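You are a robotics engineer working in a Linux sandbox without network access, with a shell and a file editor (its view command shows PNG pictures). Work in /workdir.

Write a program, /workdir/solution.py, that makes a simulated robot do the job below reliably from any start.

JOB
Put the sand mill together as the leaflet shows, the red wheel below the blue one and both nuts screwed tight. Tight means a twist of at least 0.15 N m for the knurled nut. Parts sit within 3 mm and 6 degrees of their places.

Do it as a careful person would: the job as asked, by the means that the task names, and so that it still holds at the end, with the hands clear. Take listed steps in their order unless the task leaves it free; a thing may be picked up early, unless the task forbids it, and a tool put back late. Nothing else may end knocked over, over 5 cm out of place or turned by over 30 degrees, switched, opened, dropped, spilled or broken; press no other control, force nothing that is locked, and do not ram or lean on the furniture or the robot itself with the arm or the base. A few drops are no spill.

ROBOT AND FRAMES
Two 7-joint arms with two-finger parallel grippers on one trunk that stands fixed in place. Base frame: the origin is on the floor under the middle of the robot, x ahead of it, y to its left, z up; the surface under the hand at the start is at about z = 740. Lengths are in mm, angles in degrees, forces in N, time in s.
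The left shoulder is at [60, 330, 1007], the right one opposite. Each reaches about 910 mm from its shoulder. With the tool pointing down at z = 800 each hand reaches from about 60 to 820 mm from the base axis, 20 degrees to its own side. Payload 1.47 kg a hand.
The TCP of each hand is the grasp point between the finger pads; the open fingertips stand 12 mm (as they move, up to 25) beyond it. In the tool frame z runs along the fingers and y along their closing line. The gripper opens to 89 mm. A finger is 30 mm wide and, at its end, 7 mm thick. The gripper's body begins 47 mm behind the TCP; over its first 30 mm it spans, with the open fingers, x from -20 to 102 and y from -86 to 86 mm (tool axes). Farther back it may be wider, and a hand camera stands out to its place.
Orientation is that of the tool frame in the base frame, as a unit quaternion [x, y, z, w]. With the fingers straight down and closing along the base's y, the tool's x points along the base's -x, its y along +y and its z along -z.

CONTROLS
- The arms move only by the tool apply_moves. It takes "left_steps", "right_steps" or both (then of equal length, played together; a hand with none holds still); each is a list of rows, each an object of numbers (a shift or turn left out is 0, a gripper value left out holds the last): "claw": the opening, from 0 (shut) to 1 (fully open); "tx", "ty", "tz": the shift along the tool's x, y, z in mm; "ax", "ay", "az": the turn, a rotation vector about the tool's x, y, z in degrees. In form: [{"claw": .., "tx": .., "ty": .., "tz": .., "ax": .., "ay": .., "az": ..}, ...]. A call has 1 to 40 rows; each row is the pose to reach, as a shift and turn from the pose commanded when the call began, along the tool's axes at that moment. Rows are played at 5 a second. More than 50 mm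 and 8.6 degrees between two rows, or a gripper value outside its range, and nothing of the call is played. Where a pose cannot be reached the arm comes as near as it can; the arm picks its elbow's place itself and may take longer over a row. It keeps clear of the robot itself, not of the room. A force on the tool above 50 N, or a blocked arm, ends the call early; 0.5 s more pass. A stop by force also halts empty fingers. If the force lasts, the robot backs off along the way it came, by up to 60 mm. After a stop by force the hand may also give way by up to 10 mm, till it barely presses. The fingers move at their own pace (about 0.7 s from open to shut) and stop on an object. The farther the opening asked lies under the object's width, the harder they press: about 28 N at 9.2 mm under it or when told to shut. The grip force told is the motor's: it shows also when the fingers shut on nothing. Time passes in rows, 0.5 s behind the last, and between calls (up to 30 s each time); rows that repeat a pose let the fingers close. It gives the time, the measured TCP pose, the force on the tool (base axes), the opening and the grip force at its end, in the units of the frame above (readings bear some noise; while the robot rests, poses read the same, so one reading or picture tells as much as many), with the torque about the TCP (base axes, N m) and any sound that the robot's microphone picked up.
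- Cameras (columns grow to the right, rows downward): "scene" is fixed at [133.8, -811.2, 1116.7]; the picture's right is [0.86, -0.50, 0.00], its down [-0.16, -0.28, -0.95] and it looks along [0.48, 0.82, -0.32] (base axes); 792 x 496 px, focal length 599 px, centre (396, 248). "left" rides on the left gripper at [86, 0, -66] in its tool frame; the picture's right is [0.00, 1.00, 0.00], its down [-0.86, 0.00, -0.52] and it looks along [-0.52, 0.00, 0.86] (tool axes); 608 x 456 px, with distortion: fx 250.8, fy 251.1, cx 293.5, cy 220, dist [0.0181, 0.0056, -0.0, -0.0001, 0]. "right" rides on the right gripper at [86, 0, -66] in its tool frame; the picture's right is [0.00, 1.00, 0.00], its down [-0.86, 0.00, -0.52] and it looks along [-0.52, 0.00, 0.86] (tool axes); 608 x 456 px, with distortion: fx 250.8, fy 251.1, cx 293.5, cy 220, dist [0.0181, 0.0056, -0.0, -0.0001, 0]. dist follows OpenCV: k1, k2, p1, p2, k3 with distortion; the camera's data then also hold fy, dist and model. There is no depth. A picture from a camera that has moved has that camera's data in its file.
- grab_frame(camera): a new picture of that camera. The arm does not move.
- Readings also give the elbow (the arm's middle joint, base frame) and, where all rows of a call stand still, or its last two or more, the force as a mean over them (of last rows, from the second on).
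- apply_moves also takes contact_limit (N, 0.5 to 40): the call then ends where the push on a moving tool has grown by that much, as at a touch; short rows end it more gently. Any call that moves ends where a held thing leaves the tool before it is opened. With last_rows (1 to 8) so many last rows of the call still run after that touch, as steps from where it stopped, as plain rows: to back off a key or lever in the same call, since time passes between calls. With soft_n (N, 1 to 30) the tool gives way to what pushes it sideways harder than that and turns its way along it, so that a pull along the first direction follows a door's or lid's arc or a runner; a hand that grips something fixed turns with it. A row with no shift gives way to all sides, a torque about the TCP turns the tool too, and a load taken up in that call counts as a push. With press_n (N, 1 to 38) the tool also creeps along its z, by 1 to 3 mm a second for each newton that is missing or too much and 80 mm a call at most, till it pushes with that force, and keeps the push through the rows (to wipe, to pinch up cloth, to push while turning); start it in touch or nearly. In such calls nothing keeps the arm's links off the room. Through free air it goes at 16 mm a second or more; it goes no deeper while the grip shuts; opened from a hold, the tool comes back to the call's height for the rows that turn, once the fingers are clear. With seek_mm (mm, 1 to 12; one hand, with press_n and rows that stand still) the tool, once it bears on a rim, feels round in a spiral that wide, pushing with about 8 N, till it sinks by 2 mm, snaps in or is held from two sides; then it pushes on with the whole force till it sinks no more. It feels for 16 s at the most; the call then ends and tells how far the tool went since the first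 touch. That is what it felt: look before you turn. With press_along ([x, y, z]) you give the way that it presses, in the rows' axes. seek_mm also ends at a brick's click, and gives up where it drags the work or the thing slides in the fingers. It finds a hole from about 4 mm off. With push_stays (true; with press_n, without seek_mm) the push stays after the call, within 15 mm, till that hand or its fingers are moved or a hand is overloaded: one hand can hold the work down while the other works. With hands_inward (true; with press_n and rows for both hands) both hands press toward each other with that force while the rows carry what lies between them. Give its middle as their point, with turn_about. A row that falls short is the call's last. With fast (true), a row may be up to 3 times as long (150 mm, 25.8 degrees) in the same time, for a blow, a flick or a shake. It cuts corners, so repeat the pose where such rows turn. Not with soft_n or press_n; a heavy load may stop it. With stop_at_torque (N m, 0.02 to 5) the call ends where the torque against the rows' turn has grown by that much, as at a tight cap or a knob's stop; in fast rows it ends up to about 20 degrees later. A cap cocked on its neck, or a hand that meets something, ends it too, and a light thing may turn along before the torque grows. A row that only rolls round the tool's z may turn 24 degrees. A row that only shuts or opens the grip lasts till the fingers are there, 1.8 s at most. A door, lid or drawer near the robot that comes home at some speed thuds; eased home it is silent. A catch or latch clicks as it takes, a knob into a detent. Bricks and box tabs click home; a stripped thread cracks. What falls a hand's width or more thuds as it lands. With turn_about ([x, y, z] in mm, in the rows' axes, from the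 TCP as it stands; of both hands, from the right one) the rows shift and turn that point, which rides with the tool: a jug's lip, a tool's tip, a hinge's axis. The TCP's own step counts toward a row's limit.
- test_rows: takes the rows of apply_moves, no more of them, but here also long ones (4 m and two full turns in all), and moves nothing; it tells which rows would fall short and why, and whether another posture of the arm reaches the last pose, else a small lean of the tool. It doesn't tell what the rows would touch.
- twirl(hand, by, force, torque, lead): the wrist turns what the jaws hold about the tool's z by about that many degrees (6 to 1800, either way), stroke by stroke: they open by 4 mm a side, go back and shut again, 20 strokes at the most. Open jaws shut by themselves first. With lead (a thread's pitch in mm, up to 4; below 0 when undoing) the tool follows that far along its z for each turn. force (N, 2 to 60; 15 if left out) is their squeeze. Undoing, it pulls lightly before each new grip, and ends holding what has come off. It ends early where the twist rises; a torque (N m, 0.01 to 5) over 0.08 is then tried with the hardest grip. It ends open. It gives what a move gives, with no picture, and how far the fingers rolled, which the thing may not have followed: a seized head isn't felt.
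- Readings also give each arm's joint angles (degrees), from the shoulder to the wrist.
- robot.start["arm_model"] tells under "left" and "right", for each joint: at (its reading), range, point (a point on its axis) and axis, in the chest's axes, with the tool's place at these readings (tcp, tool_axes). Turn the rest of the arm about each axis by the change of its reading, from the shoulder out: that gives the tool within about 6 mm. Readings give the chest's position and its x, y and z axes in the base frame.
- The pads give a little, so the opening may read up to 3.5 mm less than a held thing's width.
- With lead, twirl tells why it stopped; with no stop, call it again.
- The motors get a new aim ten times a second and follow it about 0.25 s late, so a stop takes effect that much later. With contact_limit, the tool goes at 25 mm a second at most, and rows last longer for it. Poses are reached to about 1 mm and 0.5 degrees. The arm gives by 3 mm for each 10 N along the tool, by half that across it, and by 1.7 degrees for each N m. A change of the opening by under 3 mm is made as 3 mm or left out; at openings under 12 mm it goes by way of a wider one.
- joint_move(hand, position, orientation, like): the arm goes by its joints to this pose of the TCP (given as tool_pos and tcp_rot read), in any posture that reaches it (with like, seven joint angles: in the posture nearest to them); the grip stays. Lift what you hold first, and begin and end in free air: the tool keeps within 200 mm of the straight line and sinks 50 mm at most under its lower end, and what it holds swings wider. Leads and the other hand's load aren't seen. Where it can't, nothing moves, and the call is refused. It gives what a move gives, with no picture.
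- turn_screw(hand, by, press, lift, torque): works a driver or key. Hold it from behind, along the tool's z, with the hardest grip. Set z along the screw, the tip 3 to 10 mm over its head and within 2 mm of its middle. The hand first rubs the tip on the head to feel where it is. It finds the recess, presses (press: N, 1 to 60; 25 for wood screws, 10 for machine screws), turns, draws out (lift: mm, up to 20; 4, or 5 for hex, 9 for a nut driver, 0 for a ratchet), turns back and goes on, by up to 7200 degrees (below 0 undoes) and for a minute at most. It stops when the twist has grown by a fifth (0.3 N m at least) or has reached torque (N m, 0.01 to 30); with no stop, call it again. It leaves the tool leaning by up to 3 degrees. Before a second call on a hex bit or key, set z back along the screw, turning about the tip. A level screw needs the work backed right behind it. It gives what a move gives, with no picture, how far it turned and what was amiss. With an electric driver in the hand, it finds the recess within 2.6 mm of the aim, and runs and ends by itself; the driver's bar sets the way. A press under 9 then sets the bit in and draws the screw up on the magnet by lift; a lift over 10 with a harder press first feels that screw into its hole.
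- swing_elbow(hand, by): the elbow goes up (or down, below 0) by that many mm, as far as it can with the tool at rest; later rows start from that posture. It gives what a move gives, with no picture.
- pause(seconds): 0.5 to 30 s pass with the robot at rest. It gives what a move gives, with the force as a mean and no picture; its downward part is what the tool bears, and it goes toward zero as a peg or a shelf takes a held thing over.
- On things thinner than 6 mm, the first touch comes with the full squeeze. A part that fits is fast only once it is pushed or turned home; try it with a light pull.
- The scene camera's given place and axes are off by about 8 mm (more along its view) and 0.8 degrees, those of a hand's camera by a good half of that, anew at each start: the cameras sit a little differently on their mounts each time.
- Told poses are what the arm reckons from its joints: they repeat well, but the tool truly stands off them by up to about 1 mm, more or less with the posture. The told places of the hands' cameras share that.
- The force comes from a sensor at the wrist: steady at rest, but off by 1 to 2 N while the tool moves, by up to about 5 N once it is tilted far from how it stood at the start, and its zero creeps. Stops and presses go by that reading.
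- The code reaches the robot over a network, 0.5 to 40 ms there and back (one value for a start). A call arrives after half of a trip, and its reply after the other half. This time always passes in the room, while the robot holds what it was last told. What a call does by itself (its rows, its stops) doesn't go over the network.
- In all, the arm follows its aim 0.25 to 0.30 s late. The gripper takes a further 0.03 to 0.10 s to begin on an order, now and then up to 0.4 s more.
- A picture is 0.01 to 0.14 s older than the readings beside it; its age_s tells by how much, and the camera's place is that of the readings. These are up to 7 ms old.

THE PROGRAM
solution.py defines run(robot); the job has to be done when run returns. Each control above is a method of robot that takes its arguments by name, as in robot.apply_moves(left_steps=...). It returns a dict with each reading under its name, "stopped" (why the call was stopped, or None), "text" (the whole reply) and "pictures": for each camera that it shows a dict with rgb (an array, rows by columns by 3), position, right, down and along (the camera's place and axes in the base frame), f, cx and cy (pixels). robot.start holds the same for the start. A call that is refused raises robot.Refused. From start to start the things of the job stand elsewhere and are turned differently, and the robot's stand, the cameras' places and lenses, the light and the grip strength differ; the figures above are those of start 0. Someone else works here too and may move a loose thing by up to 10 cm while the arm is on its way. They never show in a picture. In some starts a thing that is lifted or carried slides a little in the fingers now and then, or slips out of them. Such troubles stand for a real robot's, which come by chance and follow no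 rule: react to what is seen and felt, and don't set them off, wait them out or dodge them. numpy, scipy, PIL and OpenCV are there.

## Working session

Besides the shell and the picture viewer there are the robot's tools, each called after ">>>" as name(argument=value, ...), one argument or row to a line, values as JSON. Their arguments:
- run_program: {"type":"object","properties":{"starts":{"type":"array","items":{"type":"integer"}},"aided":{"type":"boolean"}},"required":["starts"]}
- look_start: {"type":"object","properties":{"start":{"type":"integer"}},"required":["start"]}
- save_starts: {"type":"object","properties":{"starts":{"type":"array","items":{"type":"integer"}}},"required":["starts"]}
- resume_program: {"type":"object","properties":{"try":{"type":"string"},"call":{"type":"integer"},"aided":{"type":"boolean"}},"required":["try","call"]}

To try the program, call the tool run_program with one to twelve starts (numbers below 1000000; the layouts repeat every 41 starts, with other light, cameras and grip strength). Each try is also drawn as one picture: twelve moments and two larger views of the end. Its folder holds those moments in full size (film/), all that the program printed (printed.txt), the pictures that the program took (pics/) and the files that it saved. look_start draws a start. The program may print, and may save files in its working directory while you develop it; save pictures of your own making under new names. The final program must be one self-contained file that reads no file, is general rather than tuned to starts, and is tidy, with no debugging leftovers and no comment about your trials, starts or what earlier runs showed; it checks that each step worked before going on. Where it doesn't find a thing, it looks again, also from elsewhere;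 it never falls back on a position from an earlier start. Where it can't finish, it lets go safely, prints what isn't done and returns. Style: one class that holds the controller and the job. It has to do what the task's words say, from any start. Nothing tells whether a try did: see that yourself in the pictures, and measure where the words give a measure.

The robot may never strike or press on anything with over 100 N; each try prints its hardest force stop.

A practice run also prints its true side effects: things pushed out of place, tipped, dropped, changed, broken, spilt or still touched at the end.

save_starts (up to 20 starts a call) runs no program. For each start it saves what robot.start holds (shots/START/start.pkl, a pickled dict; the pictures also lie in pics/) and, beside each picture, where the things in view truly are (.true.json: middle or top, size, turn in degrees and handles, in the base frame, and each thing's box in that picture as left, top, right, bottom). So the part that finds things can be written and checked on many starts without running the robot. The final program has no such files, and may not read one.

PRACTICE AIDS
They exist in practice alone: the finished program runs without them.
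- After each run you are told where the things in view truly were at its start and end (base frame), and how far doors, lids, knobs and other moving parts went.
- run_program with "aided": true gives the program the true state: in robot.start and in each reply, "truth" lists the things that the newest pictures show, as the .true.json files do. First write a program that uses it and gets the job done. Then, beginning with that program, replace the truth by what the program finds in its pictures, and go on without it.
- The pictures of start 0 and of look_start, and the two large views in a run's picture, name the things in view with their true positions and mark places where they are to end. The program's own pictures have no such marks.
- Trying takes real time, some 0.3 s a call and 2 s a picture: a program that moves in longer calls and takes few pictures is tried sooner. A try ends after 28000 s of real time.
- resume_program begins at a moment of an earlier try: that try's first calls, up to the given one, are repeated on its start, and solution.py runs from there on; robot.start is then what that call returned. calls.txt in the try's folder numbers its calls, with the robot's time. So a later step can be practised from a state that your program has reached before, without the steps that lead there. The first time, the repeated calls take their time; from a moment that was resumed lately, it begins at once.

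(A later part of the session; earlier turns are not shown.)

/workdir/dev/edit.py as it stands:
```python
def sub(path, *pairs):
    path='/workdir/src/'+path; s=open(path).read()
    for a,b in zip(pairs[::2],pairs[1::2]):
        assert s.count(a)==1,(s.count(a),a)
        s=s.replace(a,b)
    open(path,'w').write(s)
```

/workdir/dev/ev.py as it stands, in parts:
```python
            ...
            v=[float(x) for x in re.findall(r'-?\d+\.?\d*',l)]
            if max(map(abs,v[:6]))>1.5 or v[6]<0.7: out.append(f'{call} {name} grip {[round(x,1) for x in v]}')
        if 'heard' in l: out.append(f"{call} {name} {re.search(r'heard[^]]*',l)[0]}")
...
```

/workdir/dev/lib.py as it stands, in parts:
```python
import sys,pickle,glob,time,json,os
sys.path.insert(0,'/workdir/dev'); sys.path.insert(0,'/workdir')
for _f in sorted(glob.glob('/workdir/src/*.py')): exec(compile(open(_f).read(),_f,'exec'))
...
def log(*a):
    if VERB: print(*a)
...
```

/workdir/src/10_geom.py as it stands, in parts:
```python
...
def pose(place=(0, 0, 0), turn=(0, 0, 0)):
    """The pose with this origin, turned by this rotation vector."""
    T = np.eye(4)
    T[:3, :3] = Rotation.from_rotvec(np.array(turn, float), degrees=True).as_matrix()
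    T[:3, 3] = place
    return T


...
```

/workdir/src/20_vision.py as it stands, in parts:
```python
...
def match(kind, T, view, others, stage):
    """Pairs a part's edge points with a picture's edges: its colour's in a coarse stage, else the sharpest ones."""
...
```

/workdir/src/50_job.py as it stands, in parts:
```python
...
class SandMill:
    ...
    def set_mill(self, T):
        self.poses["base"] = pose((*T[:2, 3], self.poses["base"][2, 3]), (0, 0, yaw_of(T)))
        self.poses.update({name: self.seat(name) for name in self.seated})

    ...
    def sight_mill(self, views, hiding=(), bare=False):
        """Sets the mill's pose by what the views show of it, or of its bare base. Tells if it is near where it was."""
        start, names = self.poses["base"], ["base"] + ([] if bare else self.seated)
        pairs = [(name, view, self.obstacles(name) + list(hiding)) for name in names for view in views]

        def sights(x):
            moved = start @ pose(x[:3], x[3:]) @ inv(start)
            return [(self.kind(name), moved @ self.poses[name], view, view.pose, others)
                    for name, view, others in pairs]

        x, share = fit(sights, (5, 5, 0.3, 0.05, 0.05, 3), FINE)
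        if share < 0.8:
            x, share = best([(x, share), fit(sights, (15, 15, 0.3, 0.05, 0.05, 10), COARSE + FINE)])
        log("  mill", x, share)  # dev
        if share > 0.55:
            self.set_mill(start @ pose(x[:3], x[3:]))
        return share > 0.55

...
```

>>> run_program(
  starts=[123,124,126,129,132,133,135,137,138,139],
)

```text
start 123: the program ran to its end; ended at 797 s after 298 calls; force stops 0; side effects: none; picture: runs/034_start123/film.png
truly, at the start (base frame, mm): mill base middle [633.0, 14.0, 751.0], turned 100.0 degrees; catch tub middle [426.0, -205.0, 755.0], turned 44.0 degrees; mill side middle [642.0, 265.0, 847.0], turned -90.0 degrees; mill side middle [642.0, 195.0, 847.0], turned -90.0 degrees; paddle wheel middle [419.0, 118.0, 768.0], turned 110.0 degrees; paddle wheel middle [410.0, -47.0, 768.0], turned -1.0 degrees; mill bridge middle [568.0, -206.0, 763.0], turned -86.0 degrees; mill funnel middle [609.0, -341.0, 777.0], turned -64.0 degrees; mill sieve middle [468.0, -296.0, 750.0], turned -69.0 degrees; knurled nut middle [760.0, -19.0, 746.0], turned 10.0 degrees; knurled nut middle [449.0, -418.0, 746.0], turned 125.0 degrees
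truly, at the end (base frame, mm): mill base middle [597.0, 29.0, 751.0], turned 100.0 degrees; catch tub middle [608.0, 30.0, 772.0], turned 100.0 degrees; mill side middle [591.0, 69.0, 848.0], turned 99.0 degrees; mill side middle [605.0, -12.0, 848.0], turned 99.0 degrees; paddle wheel middle [627.0, 34.0, 824.0], turned 100.0 degrees; paddle wheel middle [585.0, 26.0, 884.0], turned 100.0 degrees; mill bridge middle [581.0, 26.0, 932.0], turned 100.0 degrees; mill funnel middle [596.0, 29.0, 954.0], turned -45.0 degrees; mill sieve middle [596.0, 29.0, 986.0], turned -92.0 degrees; knurled nut middle [569.0, -17.0, 943.0], turned 1.0 degrees; knurled nut middle [555.0, 63.0, 943.0], turned -133.0 degrees
The sand mill is built, and both nuts are tight.
t 797.1 cpu 86 pics 72

start 124: the program ran to its end; ended at 833 s after 306 calls; force stops 0; side effects: none; picture: runs/034_start124/film.png
truly, at the start (base frame, mm): mill base middle [583.0, 3.0, 751.0], turned -178.0 degrees; catch tub middle [567.0, -401.0, 755.0], turned -67.0 degrees; mill side middle [692.0, 315.0, 847.0], turned -90.0 degrees; mill side middle [692.0, 245.0, 847.0], turned -90.0 degrees; paddle wheel middle [430.0, 313.0, 768.0], turned 94.0 degrees; paddle wheel middle [594.0, 393.0, 768.0], turned 75.0 degrees; mill bridge middle [613.0, -150.0, 763.0], turned -89.0 degrees; mill funnel middle [671.0, -326.0, 759.0], turned -10.0 degrees; mill sieve middle [481.0, -191.0, 750.0], turned 38.0 degrees; knurled nut middle [692.0, 122.0, 746.0], turned -178.0 degrees; knurled nut middle [757.0, 8.0, 746.0], turned 97.0 degrees
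truly, at the end (base frame, mm): mill base middle [587.0, 7.0, 751.0], turned -178.0 degrees; catch tub middle [587.0, 19.0, 772.0], turned 2.0 degrees; mill side middle [545.0, 7.0, 848.0], turned -178.0 degrees; mill side middle [628.0, 10.0, 847.0], turned -178.0 degrees; paddle wheel middle [585.0, 37.0, 824.0], turned -178.0 degrees; paddle wheel middle [588.0, -5.0, 884.0], turned -178.0 degrees; mill bridge middle [587.0, -9.0, 932.0], turned -178.0 degrees; mill funnel middle [587.0, 6.0, 954.0], turned 163.0 degrees; mill sieve middle [587.0, 6.0, 986.0], turned -153.0 degrees; knurled nut middle [547.0, -30.0, 943.0], turned -178.0 degrees; knurled nut middle [629.0, -27.0, 943.0], turned -38.0 degrees
The sand mill is built, and both nuts are tight.
t 833.3 cpu 76 pics 71

start 126: the program ran to its end; ended at 832 s after 314 calls; force stops 0; side effects: none; picture: runs/034_start126/film.png
truly, at the start (base frame, mm): mill base middle [631.0, 122.0, 751.0], turned 3.0 degrees; catch tub middle [497.0, -95.0, 755.0], turned -52.0 degrees; mill side middle [692.0, 365.0, 847.0], turned -90.0 degrees; mill side middle [692.0, 295.0, 847.0], turned -90.0 degrees; paddle wheel middle [463.0, 107.0, 768.0], turned -176.0 degrees; paddle wheel middle [690.0, 452.0, 768.0], turned -95.0 degrees; mill bridge middle [626.0, -139.0, 763.0], turned -84.0 degrees; mill funnel middle [746.0, -94.0, 771.0], turned -43.0 degrees; mill sieve middle [691.0, -259.0, 750.0], turned 57.0 degrees; knurled nut middle [577.0, -6.0, 746.0], turned -153.0 degrees; knurled nut middle [792.0, 27.0, 746.0], turned -151.0 degrees
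truly, at the end (base frame, mm): mill base middle [635.0, 120.0, 751.0], turned 3.0 degrees; catch tub middle [636.0, 109.0, 772.0], turned -176.0 degrees; mill side middle [676.0, 122.0, 847.0], turned 3.0 degrees; mill side middle [594.0, 116.0, 848.0], turned 4.0 degrees; paddle wheel middle [638.0, 90.0, 824.0], turned 4.0 degrees; paddle wheel middle [634.0, 132.0, 884.0], turned 4.0 degrees; mill bridge middle [635.0, 136.0, 932.0], turned 4.0 degrees; mill funnel middle [636.0, 122.0, 954.0], turned 62.0 degrees; mill sieve middle [636.0, 122.0, 986.0], turned 120.0 degrees; knurled nut middle [592.0, 153.0, 943.0], turned -99.0 degrees; knurled nut middle [674.0, 158.0, 943.0], turned -28.0 degrees
Setback: the funnel isn't where it was
The sand mill is built, and both nuts are tight.
t 832.4 cpu 80 pics 81

start 129: the program ran to its end; ended at 1045 s after 427 calls; force stops 0; side effects: none; picture: runs/034_start129/film.png
truly, at the start (base frame, mm): mill base middle [527.0, 35.0, 751.0], turned 73.0 degrees; catch tub middle [534.0, -219.0, 755.0], turned 127.0 degrees; mill side middle [692.0, 315.0, 847.0], turned -90.0 degrees; mill side middle [692.0, 245.0, 847.0], turned -90.0 degrees; paddle wheel middle [557.0, 395.0, 768.0], turned -178.0 degrees; paddle wheel middle [489.0, 193.0, 768.0], turned -17.0 degrees; mill bridge middle [625.0, -151.0, 763.0], turned -87.0 degrees; mill funnel middle [682.0, -18.0, 771.0], turned -101.0 degrees; mill sieve middle [484.0, -357.0, 750.0], turned -162.0 degrees; knurled nut middle [788.0, 84.0, 746.0], turned 97.0 degrees; knurled nut middle [768.0, -2.0, 746.0], turned -1.0 degrees
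truly, at the end (base frame, mm): mill base middle [530.0, 39.0, 751.0], turned 73.0 degrees; catch tub middle [541.0, 36.0, 772.0], turned -107.0 degrees; mill side middle [543.0, 78.0, 848.0], turned 73.0 degrees; mill side middle [520.0, -1.0, 847.0], turned 73.0 degrees; paddle wheel middle [559.0, 30.0, 824.0], turned 73.0 degrees; paddle wheel middle [519.0, 42.0, 884.0], turned -107.0 degrees; mill bridge middle [514.0, 44.0, 932.0], turned 74.0 degrees; mill funnel middle [529.0, 39.0, 954.0], turned 179.0 degrees; mill sieve middle [529.0, 40.0, 986.0], turned 49.0 degrees; knurled nut middle [485.0, 10.0, 943.0], turned -85.0 degrees; knurled nut middle [508.0, 88.0, 943.0], turned -36.0 degrees
Setback: the side 1 has slipped out of the fingers
Setback: the blue wheel has slipped out of the fingers
Setback: the nut 1 has slipped out of the fingers
Setback: the nut 1 isn't where it was
The sand mill is built, and both nuts are tight.
t 1045.3 cpu 107 pics 120

start 132: the program ran to its end; ended at 801 s after 294 calls; force stops 0; side effects: none; picture: runs/034_start132/film.png
truly, at the start (base frame, mm): mill base middle [520.0, 140.0, 751.0], turned 96.0 degrees; catch tub middle [665.0, 117.0, 755.0], turned -158.0 degrees; mill side middle [642.0, 365.0, 847.0], turned -90.0 degrees; mill side middle [642.0, 295.0, 847.0], turned -90.0 degrees; paddle wheel middle [439.0, 340.0, 779.0], turned -90.0 degrees; paddle wheel middle [511.0, 340.0, 779.0], turned -90.0 degrees; mill bridge middle [575.0, -137.0, 762.0], turned -83.0 degrees; mill funnel middle [496.0, -338.0, 771.0], turned -3.0 degrees; mill sieve middle [487.0, -253.0, 750.0], turned -64.0 degrees; knurled nut middle [694.0, -75.0, 746.0], turned 86.0 degrees;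 knurled nut middle [476.0, -29.0, 746.0], turned -31.0 degrees
truly, at the end (base frame, mm): mill base middle [525.0, 137.0, 751.0], turned 96.0 degrees; mill side middle [522.0, 179.0, 847.0], turned 96.0 degrees; mill side middle [531.0, 96.0, 847.0], turned 96.0 degrees; paddle wheel middle [556.0, 140.0, 824.0], turned -84.0 degrees; paddle wheel middle [513.0, 136.0, 884.0], turned -84.0 degrees; mill bridge middle [510.0, 136.0, 932.0], turned 96.0 degrees; mill funnel middle [525.0, 138.0, 954.0], turned -47.0 degrees; mill sieve middle [524.0, 138.0, 986.0], turned -142.0 degrees; knurled nut middle [486.0, 175.0, 943.0], turned -126.0 degrees; knurled nut middle [494.0, 92.0, 943.0], turned 85.0 degrees
Setback: the mill isn't where it was
The sand mill is built, and both nuts are tight.
t 801.1 cpu 78 pics 75

start 133: the program ran to its end; ended at 729 s after 266 calls; force stops 0; side effects: none; picture: runs/034_start133/film.png
truly, at the start (base frame, mm): mill base middle [596.0, 147.0, 751.0], turned 103.0 degrees; catch tub middle [738.0, -159.0, 755.0], turned -100.0 degrees; mill side middle [692.0, 365.0, 847.0], turned -90.0 degrees; mill side middle [692.0, 295.0, 847.0], turned -90.0 degrees; paddle wheel middle [752.0, 145.0, 768.0], turned -100.0 degrees; paddle wheel middle [441.0, 458.0, 768.0], turned 20.0 degrees; mill bridge middle [625.0, -101.0, 763.0], turned -85.0 degrees; mill funnel middle [461.0, -29.0, 771.0], turned 140.0 degrees; mill sieve middle [528.0, -225.0, 750.0], turned 135.0 degrees; knurled nut middle [622.0, -318.0, 746.0], turned 134.0 degrees; knurled nut middle [426.0, -206.0, 746.0], turned -89.0 degrees
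truly, at the end (base frame, mm): mill base middle [593.0, 143.0, 751.0], turned 102.0 degrees; catch tub middle [603.0, 144.0, 772.0], turned -78.0 degrees; mill side middle [585.0, 184.0, 847.0], turned 102.0 degrees; mill side middle [602.0, 103.0, 847.0], turned 102.0 degrees; paddle wheel middle [622.0, 149.0, 824.0], turned -78.0 degrees; paddle wheel middle [580.0, 140.0, 884.0], turned -78.0 degrees; mill bridge middle [576.0, 140.0, 932.0], turned 102.0 degrees; mill funnel middle [591.0, 143.0, 954.0], turned -144.0 degrees; mill sieve middle [591.0, 143.0, 986.0], turned -60.0 degrees; knurled nut middle [566.0, 95.0, 943.0], turned 30.0 degrees; knurled nut middle [549.0, 176.0, 943.0], turned 55.0 degrees
The sand mill is built, and both nuts are tight.
t 729.1 cpu 59 pics 67

start 135: the program ran to its end; ended at 748 s after 266 calls; force stops 0; side effects: none; picture: runs/034_start135/film.png
truly, at the start (base frame, mm): mill base middle [521.0, 60.0, 751.0], turned -160.0 degrees; catch tub middle [712.0, -254.0, 755.0], turned 94.0 degrees; mill side middle [692.0, 315.0, 847.0], turned -90.0 degrees; mill side middle [692.0, 245.0, 847.0], turned -90.0 degrees; paddle wheel middle [689.0, 127.0, 768.0], turned 0.0 degrees; paddle wheel middle [625.0, 404.0, 768.0], turned 77.0 degrees; mill bridge middle [622.0, -167.0, 763.0], turned -85.0 degrees; mill funnel middle [451.0, -344.0, 771.0], turned 14.0 degrees; mill sieve middle [520.0, -121.0, 750.0], turned 56.0 degrees; knurled nut middle [689.0, -105.0, 746.0], turned -6.0 degrees; knurled nut middle [645.0, -365.0, 746.0], turned -14.0 degrees
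truly, at the end (base frame, mm): mill base middle [516.0, 61.0, 751.0], turned -160.0 degrees; catch tub middle [512.0, 71.0, 772.0], turned 110.0 degrees; mill side middle [477.0, 48.0, 847.0], turned -160.0 degrees; mill side middle [554.0, 76.0, 847.0], turned -160.0 degrees; paddle wheel middle [506.0, 89.0, 824.0], turned -160.0 degrees; paddle wheel middle [521.0, 49.0, 884.0], turned 21.0 degrees; mill bridge middle [522.0, 45.0, 932.0], turned -159.0 degrees; mill funnel middle [516.0, 59.0, 954.0], turned -145.0 degrees; mill sieve middle [517.0, 59.0, 986.0], turned -25.0 degrees; knurled nut middle [490.0, 13.0, 943.0], turned -31.0 degrees; knurled nut middle [567.0, 42.0, 943.0], turned -2.0 degrees
The sand mill is built, and both nuts are tight.
t 747.9 cpu 67 pics 67

start 137: the program ran to its end; ended at 862 s after 340 calls; force stops 0; side effects: none; picture: runs/034_start137/film.png
truly, at the start (base frame, mm): mill base middle [617.0, 0.0, 751.0], turned -172.0 degrees; catch tub middle [450.0, -80.0, 755.0], turned -67.0 degrees; mill side middle [642.0, 265.0, 847.0], turned -90.0 degrees; mill side middle [642.0, 195.0, 847.0], turned -90.0 degrees; paddle wheel middle [634.0, 111.0, 768.0], turned 12.0 degrees; paddle wheel middle [414.0, 132.0, 768.0], turned -26.0 degrees; mill bridge middle [565.0, -200.0, 763.0], turned -90.0 degrees; mill funnel middle [487.0, -377.0, 759.0], turned -81.0 degrees; mill sieve middle [486.0, -244.0, 750.0], turned 96.0 degrees; knurled nut middle [682.0, -119.0, 746.0], turned -117.0 degrees; knurled nut middle [748.0, 77.0, 746.0], turned 78.0 degrees
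truly, at the end (base frame, mm): mill base middle [590.0, 0.0, 751.0], turned -176.0 degrees; catch tub middle [590.0, 11.0, 772.0], turned -86.0 degrees; mill side middle [549.0, -2.0, 848.0], turned -176.0 degrees; mill side middle [631.0, 4.0, 847.0], turned -176.0 degrees; paddle wheel middle [588.0, 30.0, 824.0], turned 4.0 degrees; paddle wheel middle [591.0, -13.0, 884.0], turned 4.0 degrees; mill bridge middle [591.0, -16.0, 932.0], turned -177.0 degrees; mill funnel middle [591.0, -2.0, 954.0], turned 64.0 degrees; mill sieve middle [591.0, -2.0, 986.0], turned 146.0 degrees; knurled nut middle [634.0, -33.0, 943.0], turned -125.0 degrees; knurled nut middle [552.0, -39.0, 943.0], turned -30.0 degrees
Setback: the blue wheel isn't between the pads
The sand mill is built, and both nuts are tight.
t 862.3 cpu 80 pics 85

start 138: the program ran to its end; ended at 818 s after 304 calls; force stops 0; side effects: none; picture: runs/034_start138/film.png
truly, at the start (base frame, mm): mill base middle [585.0, -45.0, 751.0], turned 77.0 degrees; catch tub middle [512.0, -493.0, 755.0], turned -15.0 degrees; mill side middle [592.0, 215.0, 847.0], turned -90.0 degrees; mill side middle [592.0, 145.0, 847.0], turned -90.0 degrees; paddle wheel middle [362.0, 30.0, 768.0], turned 37.0 degrees; paddle wheel middle [555.0, 298.0, 768.0], turned -121.0 degrees; mill bridge middle [520.0, -260.0, 763.0], turned -87.0 degrees; mill funnel middle [404.0, -281.0, 771.0], turned 125.0 degrees; mill sieve middle [387.0, -395.0, 750.0], turned 40.0 degrees; knurled nut middle [379.0, -198.0, 746.0], turned -54.0 degrees; knurled nut middle [654.0, -338.0, 746.0], turned -67.0 degrees
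truly, at the end (base frame, mm): mill base middle [588.0, -48.0, 751.0], turned 77.0 degrees; mill side middle [598.0, -8.0, 847.0], turned 76.0 degrees; mill side middle [580.0, -88.0, 847.0], turned 77.0 degrees; paddle wheel middle [617.0, -54.0, 824.0], turned 77.0 degrees; paddle wheel middle [576.0, -45.0, 884.0], turned -103.0 degrees; mill bridge middle [572.0, -43.0, 932.0], turned 77.0 degrees; mill funnel middle [587.0, -46.0, 954.0], turned 89.0 degrees; mill sieve middle [587.0, -46.0, 986.0], turned 7.0 degrees; knurled nut middle [563.0, 1.0, 943.0], turned -115.0 degrees; knurled nut middle [544.0, -80.0, 943.0], turned -171.0 degrees
The sand mill is built, and both nuts are tight.
t 817.7 cpu 82 pics 79

start 139: the program ran to its end; ended at 905 s after 362 calls; force stops 0; side effects: none; picture: runs/034_start139/film.png
truly, at the start (base frame, mm): mill base middle [585.0, -37.0, 751.0], turned -141.0 degrees; catch tub middle [517.0, -473.0, 755.0], turned 12.0 degrees; mill side middle [642.0, 215.0, 847.0], turned -90.0 degrees; mill side middle [642.0, 145.0, 847.0], turned -90.0 degrees; paddle wheel middle [410.0, -57.0, 768.0], turned -62.0 degrees; paddle wheel middle [617.0, 300.0, 768.0], turned -133.0 degrees; mill bridge middle [573.0, -270.0, 763.0], turned -87.0 degrees; mill funnel middle [742.0, -373.0, 771.0], turned 91.0 degrees; mill sieve middle [441.0, -363.0, 750.0], turned 54.0 degrees; knurled nut middle [741.0, 54.0, 746.0], turned -110.0 degrees; knurled nut middle [725.0, -10.0, 746.0], turned 4.0 degrees
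truly, at the end (base frame, mm): mill base middle [580.0, -36.0, 751.0], turned -141.0 degrees; mill side middle [548.0, -61.0, 848.0], turned -141.0 degrees; mill side middle [612.0, -10.0, 848.0], turned -141.0 degrees; paddle wheel middle [561.0, -13.0, 824.0], turned 39.0 degrees; paddle wheel middle [588.0, -46.0, 884.0], turned -141.0 degrees; mill bridge middle [590.0, -49.0, 932.0], turned -140.0 degrees; mill funnel middle [581.0, -38.0, 954.0], turned 174.0 degrees; mill sieve middle [582.0, -39.0, 986.0], turned -99.0 degrees; knurled nut middle [571.0, -90.0, 943.0], turned 177.0 degrees; knurled nut middle [634.0, -38.0, 943.0], turned -29.0 degrees
The sand mill is built, and both nuts are tight.
t 905.2 cpu 89 pics 89
```

```bash
cd /workdir && for d in runs/034_*; do echo -n "$d: "; grep -B40 "placed tub" $d/log.txt | grep -E "short|placed tub" | head -4 | tr '\n' ' '; echo; done | cut -c1-200; (cd dev && python3 t_tub.py $(ls ../runs | grep -E "^034_")); grep -n -B14 -A3 "SETBACK" runs/034_start132/log.txt | cut -c1-200
```

```text
runs/034_start123:   short [ 5.65 -3.45 -0.23]   placed tub [ 0.51 -0.5   0.04] 0.24 0.82   short [-0.08  0.47 -0.28]   placed tub [ 0.2  -0.62  0.03] 1.15 0.71 
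runs/034_start124:   short [ 4.63  4.47 -0.32]   placed tub [ 0.46  0.58 -0.01] 0.31 0.8 
runs/034_start126:   short [ 5.58 -3.61 -0.09]   placed tub [ 0.46 -0.39  0.01] 0.27 0.83 
runs/034_start129:   short [5.85 3.5  0.08]   placed tub [0.26 0.37 0.04] 1.91 0.74 
runs/034_start132:   short [ 5.43 -4.11  0.09]   placed tub [ 0.57 -0.61  0.08] 0.15 0.82 
runs/034_start133:   short [-3.48 -4.77 -0.6 ]   placed tub [-0.5  -0.69 -0.02] 1.23 0.93 
runs/034_start135:   short [-5.45  2.26 -0.16]   placed tub [-0.7   0.38  0.04] 0.34 0.82 
runs/034_start137:   short [-4.81  3.72 -0.18]   placed tub [-0.73  0.62  0.09] 0.32 0.98 
runs/034_start138:   short [ 2.87 -4.53 -0.23]   placed tub [ 0.4  -0.55  0.02] 0.16 0.81   short [ 0.32  0.13 -0.14]   placed tub [ 0.14 -0.43  0.02] 1.69 0.59 
runs/034_start139:   short [-5.81  0.02 -0.1 ]   placed tub [-0.72 -0.01 -0.07] 0.43 0.8 
034_start123 10 all [-0.18 -0.39 -0.18 -0.13 -1.44 -0.12] 0.840916229739043  first [-0.9  -0.45 -0.2  -0.04 -0.12  0.01] 0.8323073220444391
034_start124 10 all [-0.36 -0.46 -0.28  0.42 -0.48 -0.08] 0.842430939835537  first [-0.91 -0.61 -0.33  0.19  0.02 -0.03] 0.8195304067404613
034_start126 10 all [ 0.69 -0.23 -0.16  0.34 -1.25 -0.08] 0.8504119624535269  first [ 0.47 -0.71 -0.22  0.02  0.13 -0.03] 0.8380760818343762
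034_start129 10 all [ 0.42 -0.35  0.51  0.45  0.67 -0.31] 0.7376742354524713  first [ 0.51  0.1   0.3  -1.83  0.32 -0.11] 0.7588400528883081
034_start132 11 all [-0.16 -0.46 -0.38 -0.09 -1.56 -0.07] 0.8607022277589979  first [-0.87 -0.53 -0.   -0.2   0.2  -0.01] 0.8389351415952504
034_start133 10 all [-0.48  0.35  0.23 -0.87 -0.5  -0.05] 0.8912831922182427  first [-0.64  1.04 -0.58 -0.57 -0.41 -0.02] 0.9193894978521727
034_start135 10 all [ 0.85 -0.35 -0.33  0.57 -1.13 -0.04] 0.8454390045594319  first [ 0.58 -0.93 -0.16 -0.05  0.07 -0.06] 0.8194716663621174
034_start137 10 all [ 0.68 -0.85 -0.22  0.06 -0.2  -0.13] 0.8242267013973139  first [ 0.69 -0.72  0.2   0.04  0.07 -0.01] 0.9751721759119746
034_start138 12 all [-0.44 -0.52 -0.31 -0.08 -0.62 -0.05] 0.8427463740502326  first [-0.82 -0.58 -0.26 -0.32  0.06 -0.06] 0.8193425266275942
034_start139 11 all [ 0.62 -0.38 -0.09  0.16 -0.87 -0.32] 0.8539642664684187  first [ 0.64 -1.02 -0.57  0.11  0.06 -0.08] 0.8364193402491835
479-plan nut 2 right 5.57 [ 693.56  -75.17  802.86  -28.19 -177.77   -0.01] [ 485.83  174.33  963.86 -133.71  120.5     0.01] True
480-  #211 507.6s cpu57 joint_move r n0  pos[693.6, -75.0, 951.9] q[22, 50, 1, 45, -1, 85, -95] F[0.4, 0.7, -0.3] M[-0.11, 0.08, 0.01] w25.9/28.2  miss[-0.15  0.02 -0.96][-0.04  0.15  0.09]
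481-  #212 512.8s cpu57 joint_move r n0  pos[485.8, 174.5, 999.5] q[51, 43, -2, 50, 1, 87, 133] F[-0.1, 0.4, 0.3] M[-0.06, 0.0, 0.0] w25.9/28.2  miss[-0.03  0.17 -0.36][-0.08 -0.09  0.13]
482-  #213 look right v53 view-aim [-0.03  0.17 -0.36] [-0.23 -0.17  0.17]
483-   follow 1.0 1.0 [ 0.03  0.04 -0.02]
484-  grip [-0.05 -0.04  0.02  0.    0.02  0.  ]
485-  mill [ 0.2   0.68  0.14  0.04 -0.02  0.  ] 0.63
486-  bearer bridge [ 0.92  0.6  -0.07] 0.97
487-  off [  0.2    0.5  -17.69] [ 0.25  0.17 -0.17]
488-  #214 515.9s cpu58 apply_moves r n7 {'contact_limit': 6} pos[486.0, 174.7, 981.6] q[51, 42, -2, 54, 1, 84, 133] F[0.1, 0.5, 0.1] M[-0.07, 0.02, 0.02] w25.9/28.7  miss[-0.   -0.3  -0.21][-0.1  -0.
489-  #215 look right v54 view-aim [-0.   -0.3  -0.21] [-0.25 -0.19  0.21]
490-   follow 0.95 0.95 [ 0.03  0.08 -0.03]
491-  grip [-0.09 -0.03  0.03  0.    0.03  0.  ]
492-  mill [ 0.15 -0.27  0.23  0.03 -0.02  0.09] 0.55
493:SETBACK the mill isn't where it was
494-  #216 518.0s cpu59 pause l n0 {'seconds': 0.5} pos[300.0, 499.9, 1090.4] q[-36, -36, 0, 128, 0, 87, 94] F[0.0, 0.2, 0.2] M[-0.03, -0.03, 0.01] w34.4/0.1 
495-  #217 520.7s cpu59 joint_move r n0  pos[471.3, -379.4, 1129.5] q[-6, -11, 0, 102, 0, 89, 123] F[0.0, 0.3, -0.1] M[-0.04, 0.01, 0.0] w25.9/27.8  miss[ 1.3  0.6 -0.5][-0.2   0.16  0.05]
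496-  #218 522.7s cpu59 joint_move l n0  pos[400.4, 399.7, 1070.5] q[-13, -26, 1, 125, 1, 81, 148] F[0.1, -0.1, 0.2] M[0.02, -0.01, 0.02] w34.4/0.1  miss[ 0.4 -0.3  0.5][-0.11  0.02 -0.04]
```

View /workdir/runs/034_start132/film.png

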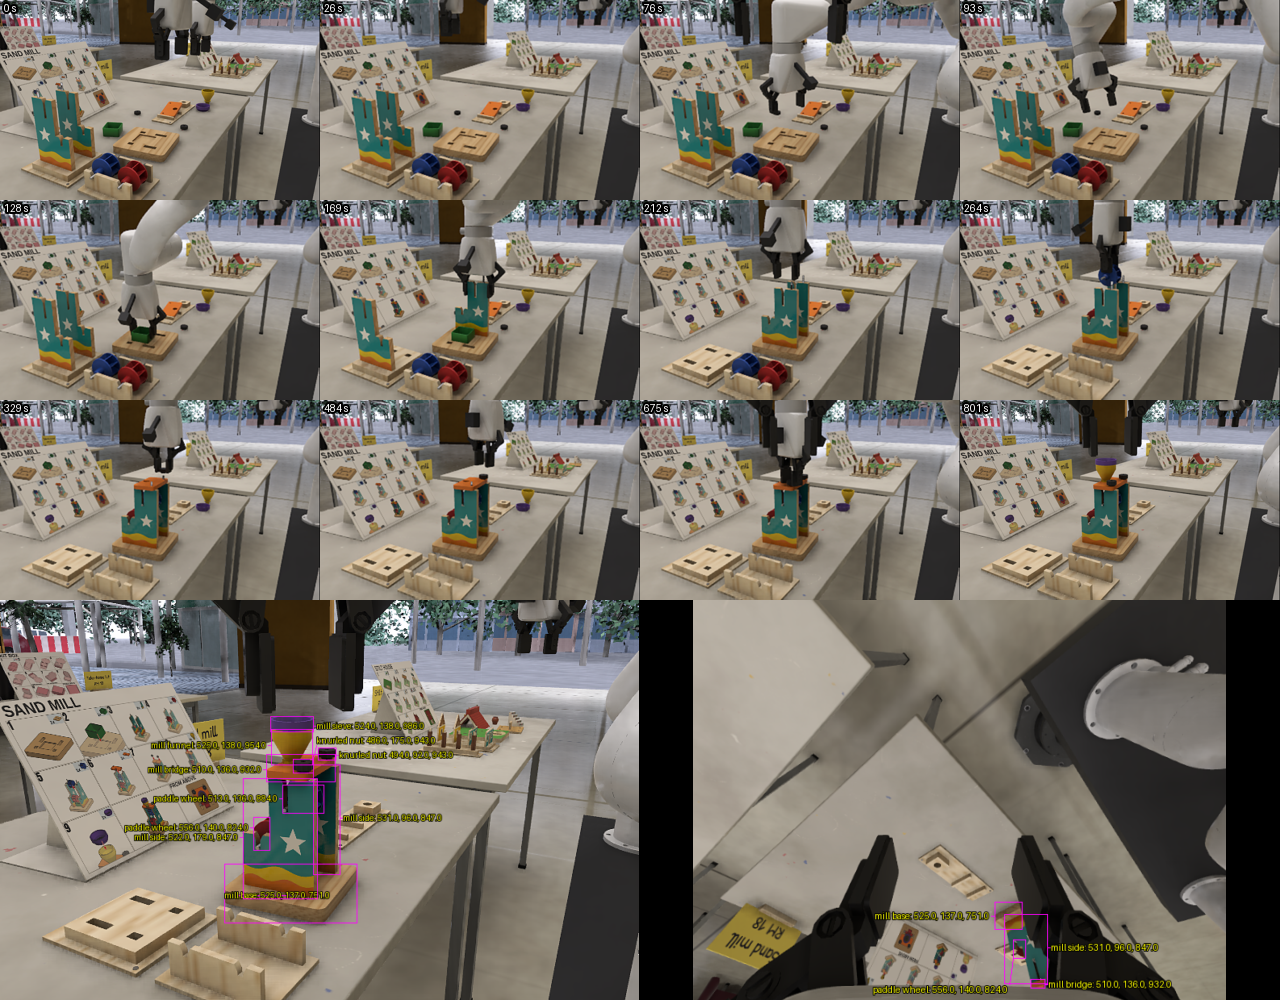

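```bash
cd /workdir && (cd dev && S=760 C=2 python3 ov.py 034_start132 215:bridge:150 213:bridge:150); python3 - <<'EOF'
import glob,re,numpy as np
A=[]
for f in glob.glob('/workdir/runs/03[34]_*/log.txt')+glob.glob('/workdir/runs/02[78]_*/log.txt'):
    name=''
    for l in open(f):
        m=re.match(r'plan (\S+ ?\S*?) (left|right)',l)
        if m: name=m[1]
        m=re.match(r'  mill \[(.*)\] (\S+)',l)
        if m: A.append((float(m[2]),name,f.split('/')[-2],m[1]))
S=np.array([a[0] for a in A]); print(len(S),np.percentile(S,(0,0.5,1,2,5,10,50)))
for a in sorted(A)[:16]: print(a)
EOF
```

```text
1160 [0.55   0.66   0.7159 0.75   0.79   0.82   0.89  ]
(0.55, 'nut 2', '034_start132', ' 0.15 -0.27  0.23  0.03 -0.02  0.09')
(0.59, 'tub', '027_start23', '-0.81 -0.72  0.21 -0.   -0.    0.02')
(0.61, 'nut 2', '034_start132', ' 0.17 -0.29  0.18  0.04 -0.01 -0.02')
(0.63, 'nut 2', '034_start132', ' 0.2   0.68  0.14  0.04 -0.02  0.  ')
(0.64, 'tub', '027_start23', ' 0.39  1.04  0.26  0.    0.   -0.32')
(0.66, 'bridge', '034_start137', ' 0.29  0.17  0.04  0.   -0.02  0.1 ')
(0.66, 'nut 2', '034_start139', ' 0.65 -0.18 -0.29  0.03 -0.01  0.09')
(0.67, 'nut 2', '028_start37', '-0.24  0.1  -0.04  0.04 -0.04  0.24')
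(0.67, 'nut 2', '033_start2', '-0.44 -2.12 -0.23  0.04 -0.02 -1.25')
(0.68, 'nut 2', '028_start37', '-0.36 -0.43  0.09  0.02 -0.01 -0.2 ')
(0.7, 'nut 2', '034_start132', ' 0.73  0.32  0.04  0.04 -0.01  0.11')
(0.71, 'bridge', '034_start137', '-0.67  0.39 -0.01  0.   -0.01 -0.23')
(0.72, 'bridge', '034_start137', ' 0.12 -0.05  0.11  0.   -0.   -0.06')
(0.72, 'side 1', '028_start37', ' 0.11 -0.02  0.02  0.   -0.    0.08')
(0.73, 'blue wheel', '034_start137', ' 0.26  0.38  0.09 -0.    0.    0.07')
(0.73, 'bridge', '027_start26', '-0.69  0.81 -0.17  0.04  0.01  0.21')
```

View /workdir/v/a.png

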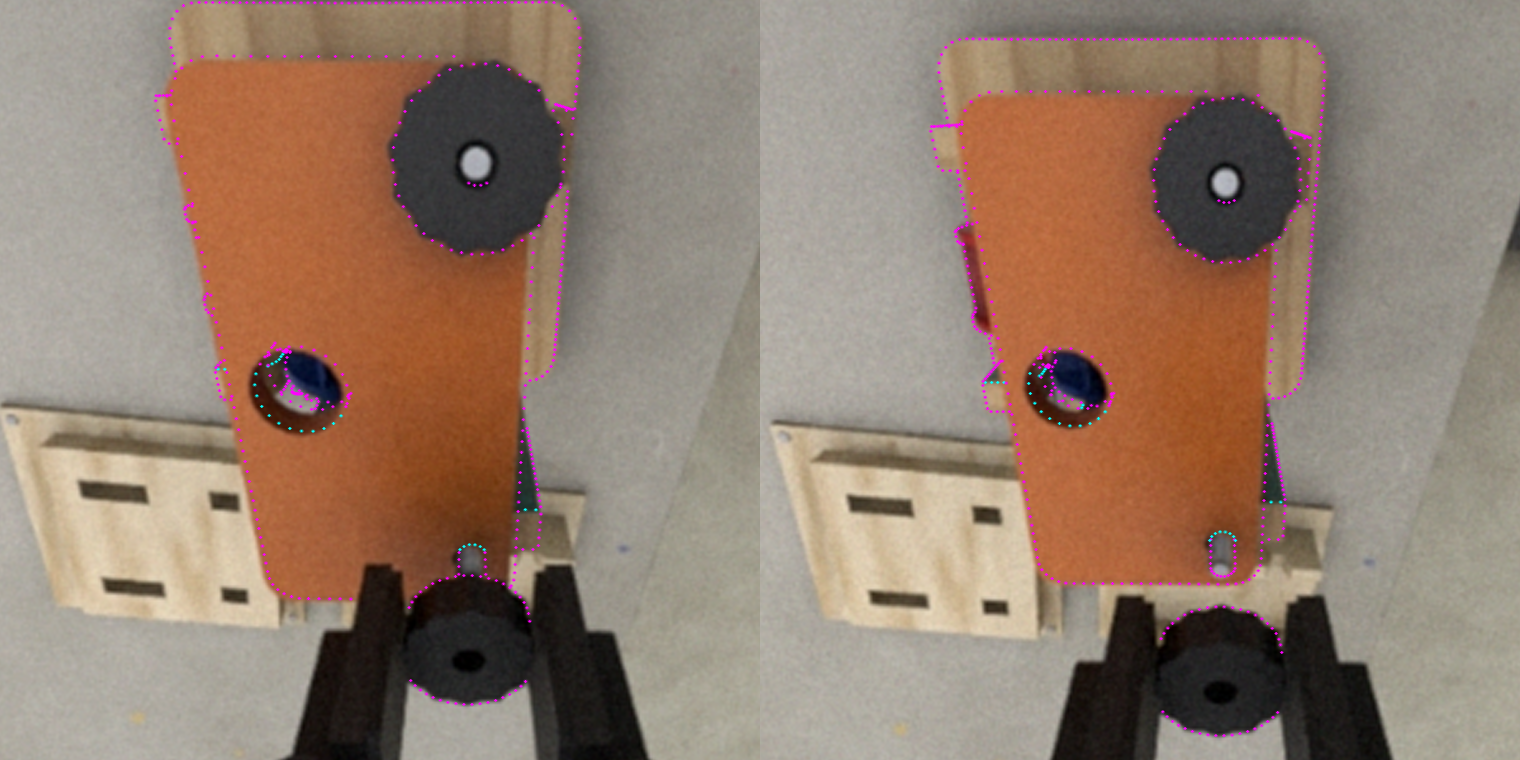

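```bash
cd /workdir && python3 - <<'EOF'
import sys; sys.path.insert(0,'/workdir/dev')
from edit import sub
sub('50_job.py','''        if share > 0.55:
            self.set_mill(start @ pose(x[:3], x[3:]))
        return share > 0.55''','''        if share > 0.5:
            self.set_mill(start @ pose(x[:3], x[3:]))
        return share > 0.5''')
sub('../dev/ev.py','if max(map(abs,v[:6]))>1.5 or v[6]<0.7:','if max(map(abs,v[:6]))>1.5:')
EOF
rm -rf src_pre_tidy src_034; cp -r src src_034; ./build.sh
```

```text
1900 solution.py
```

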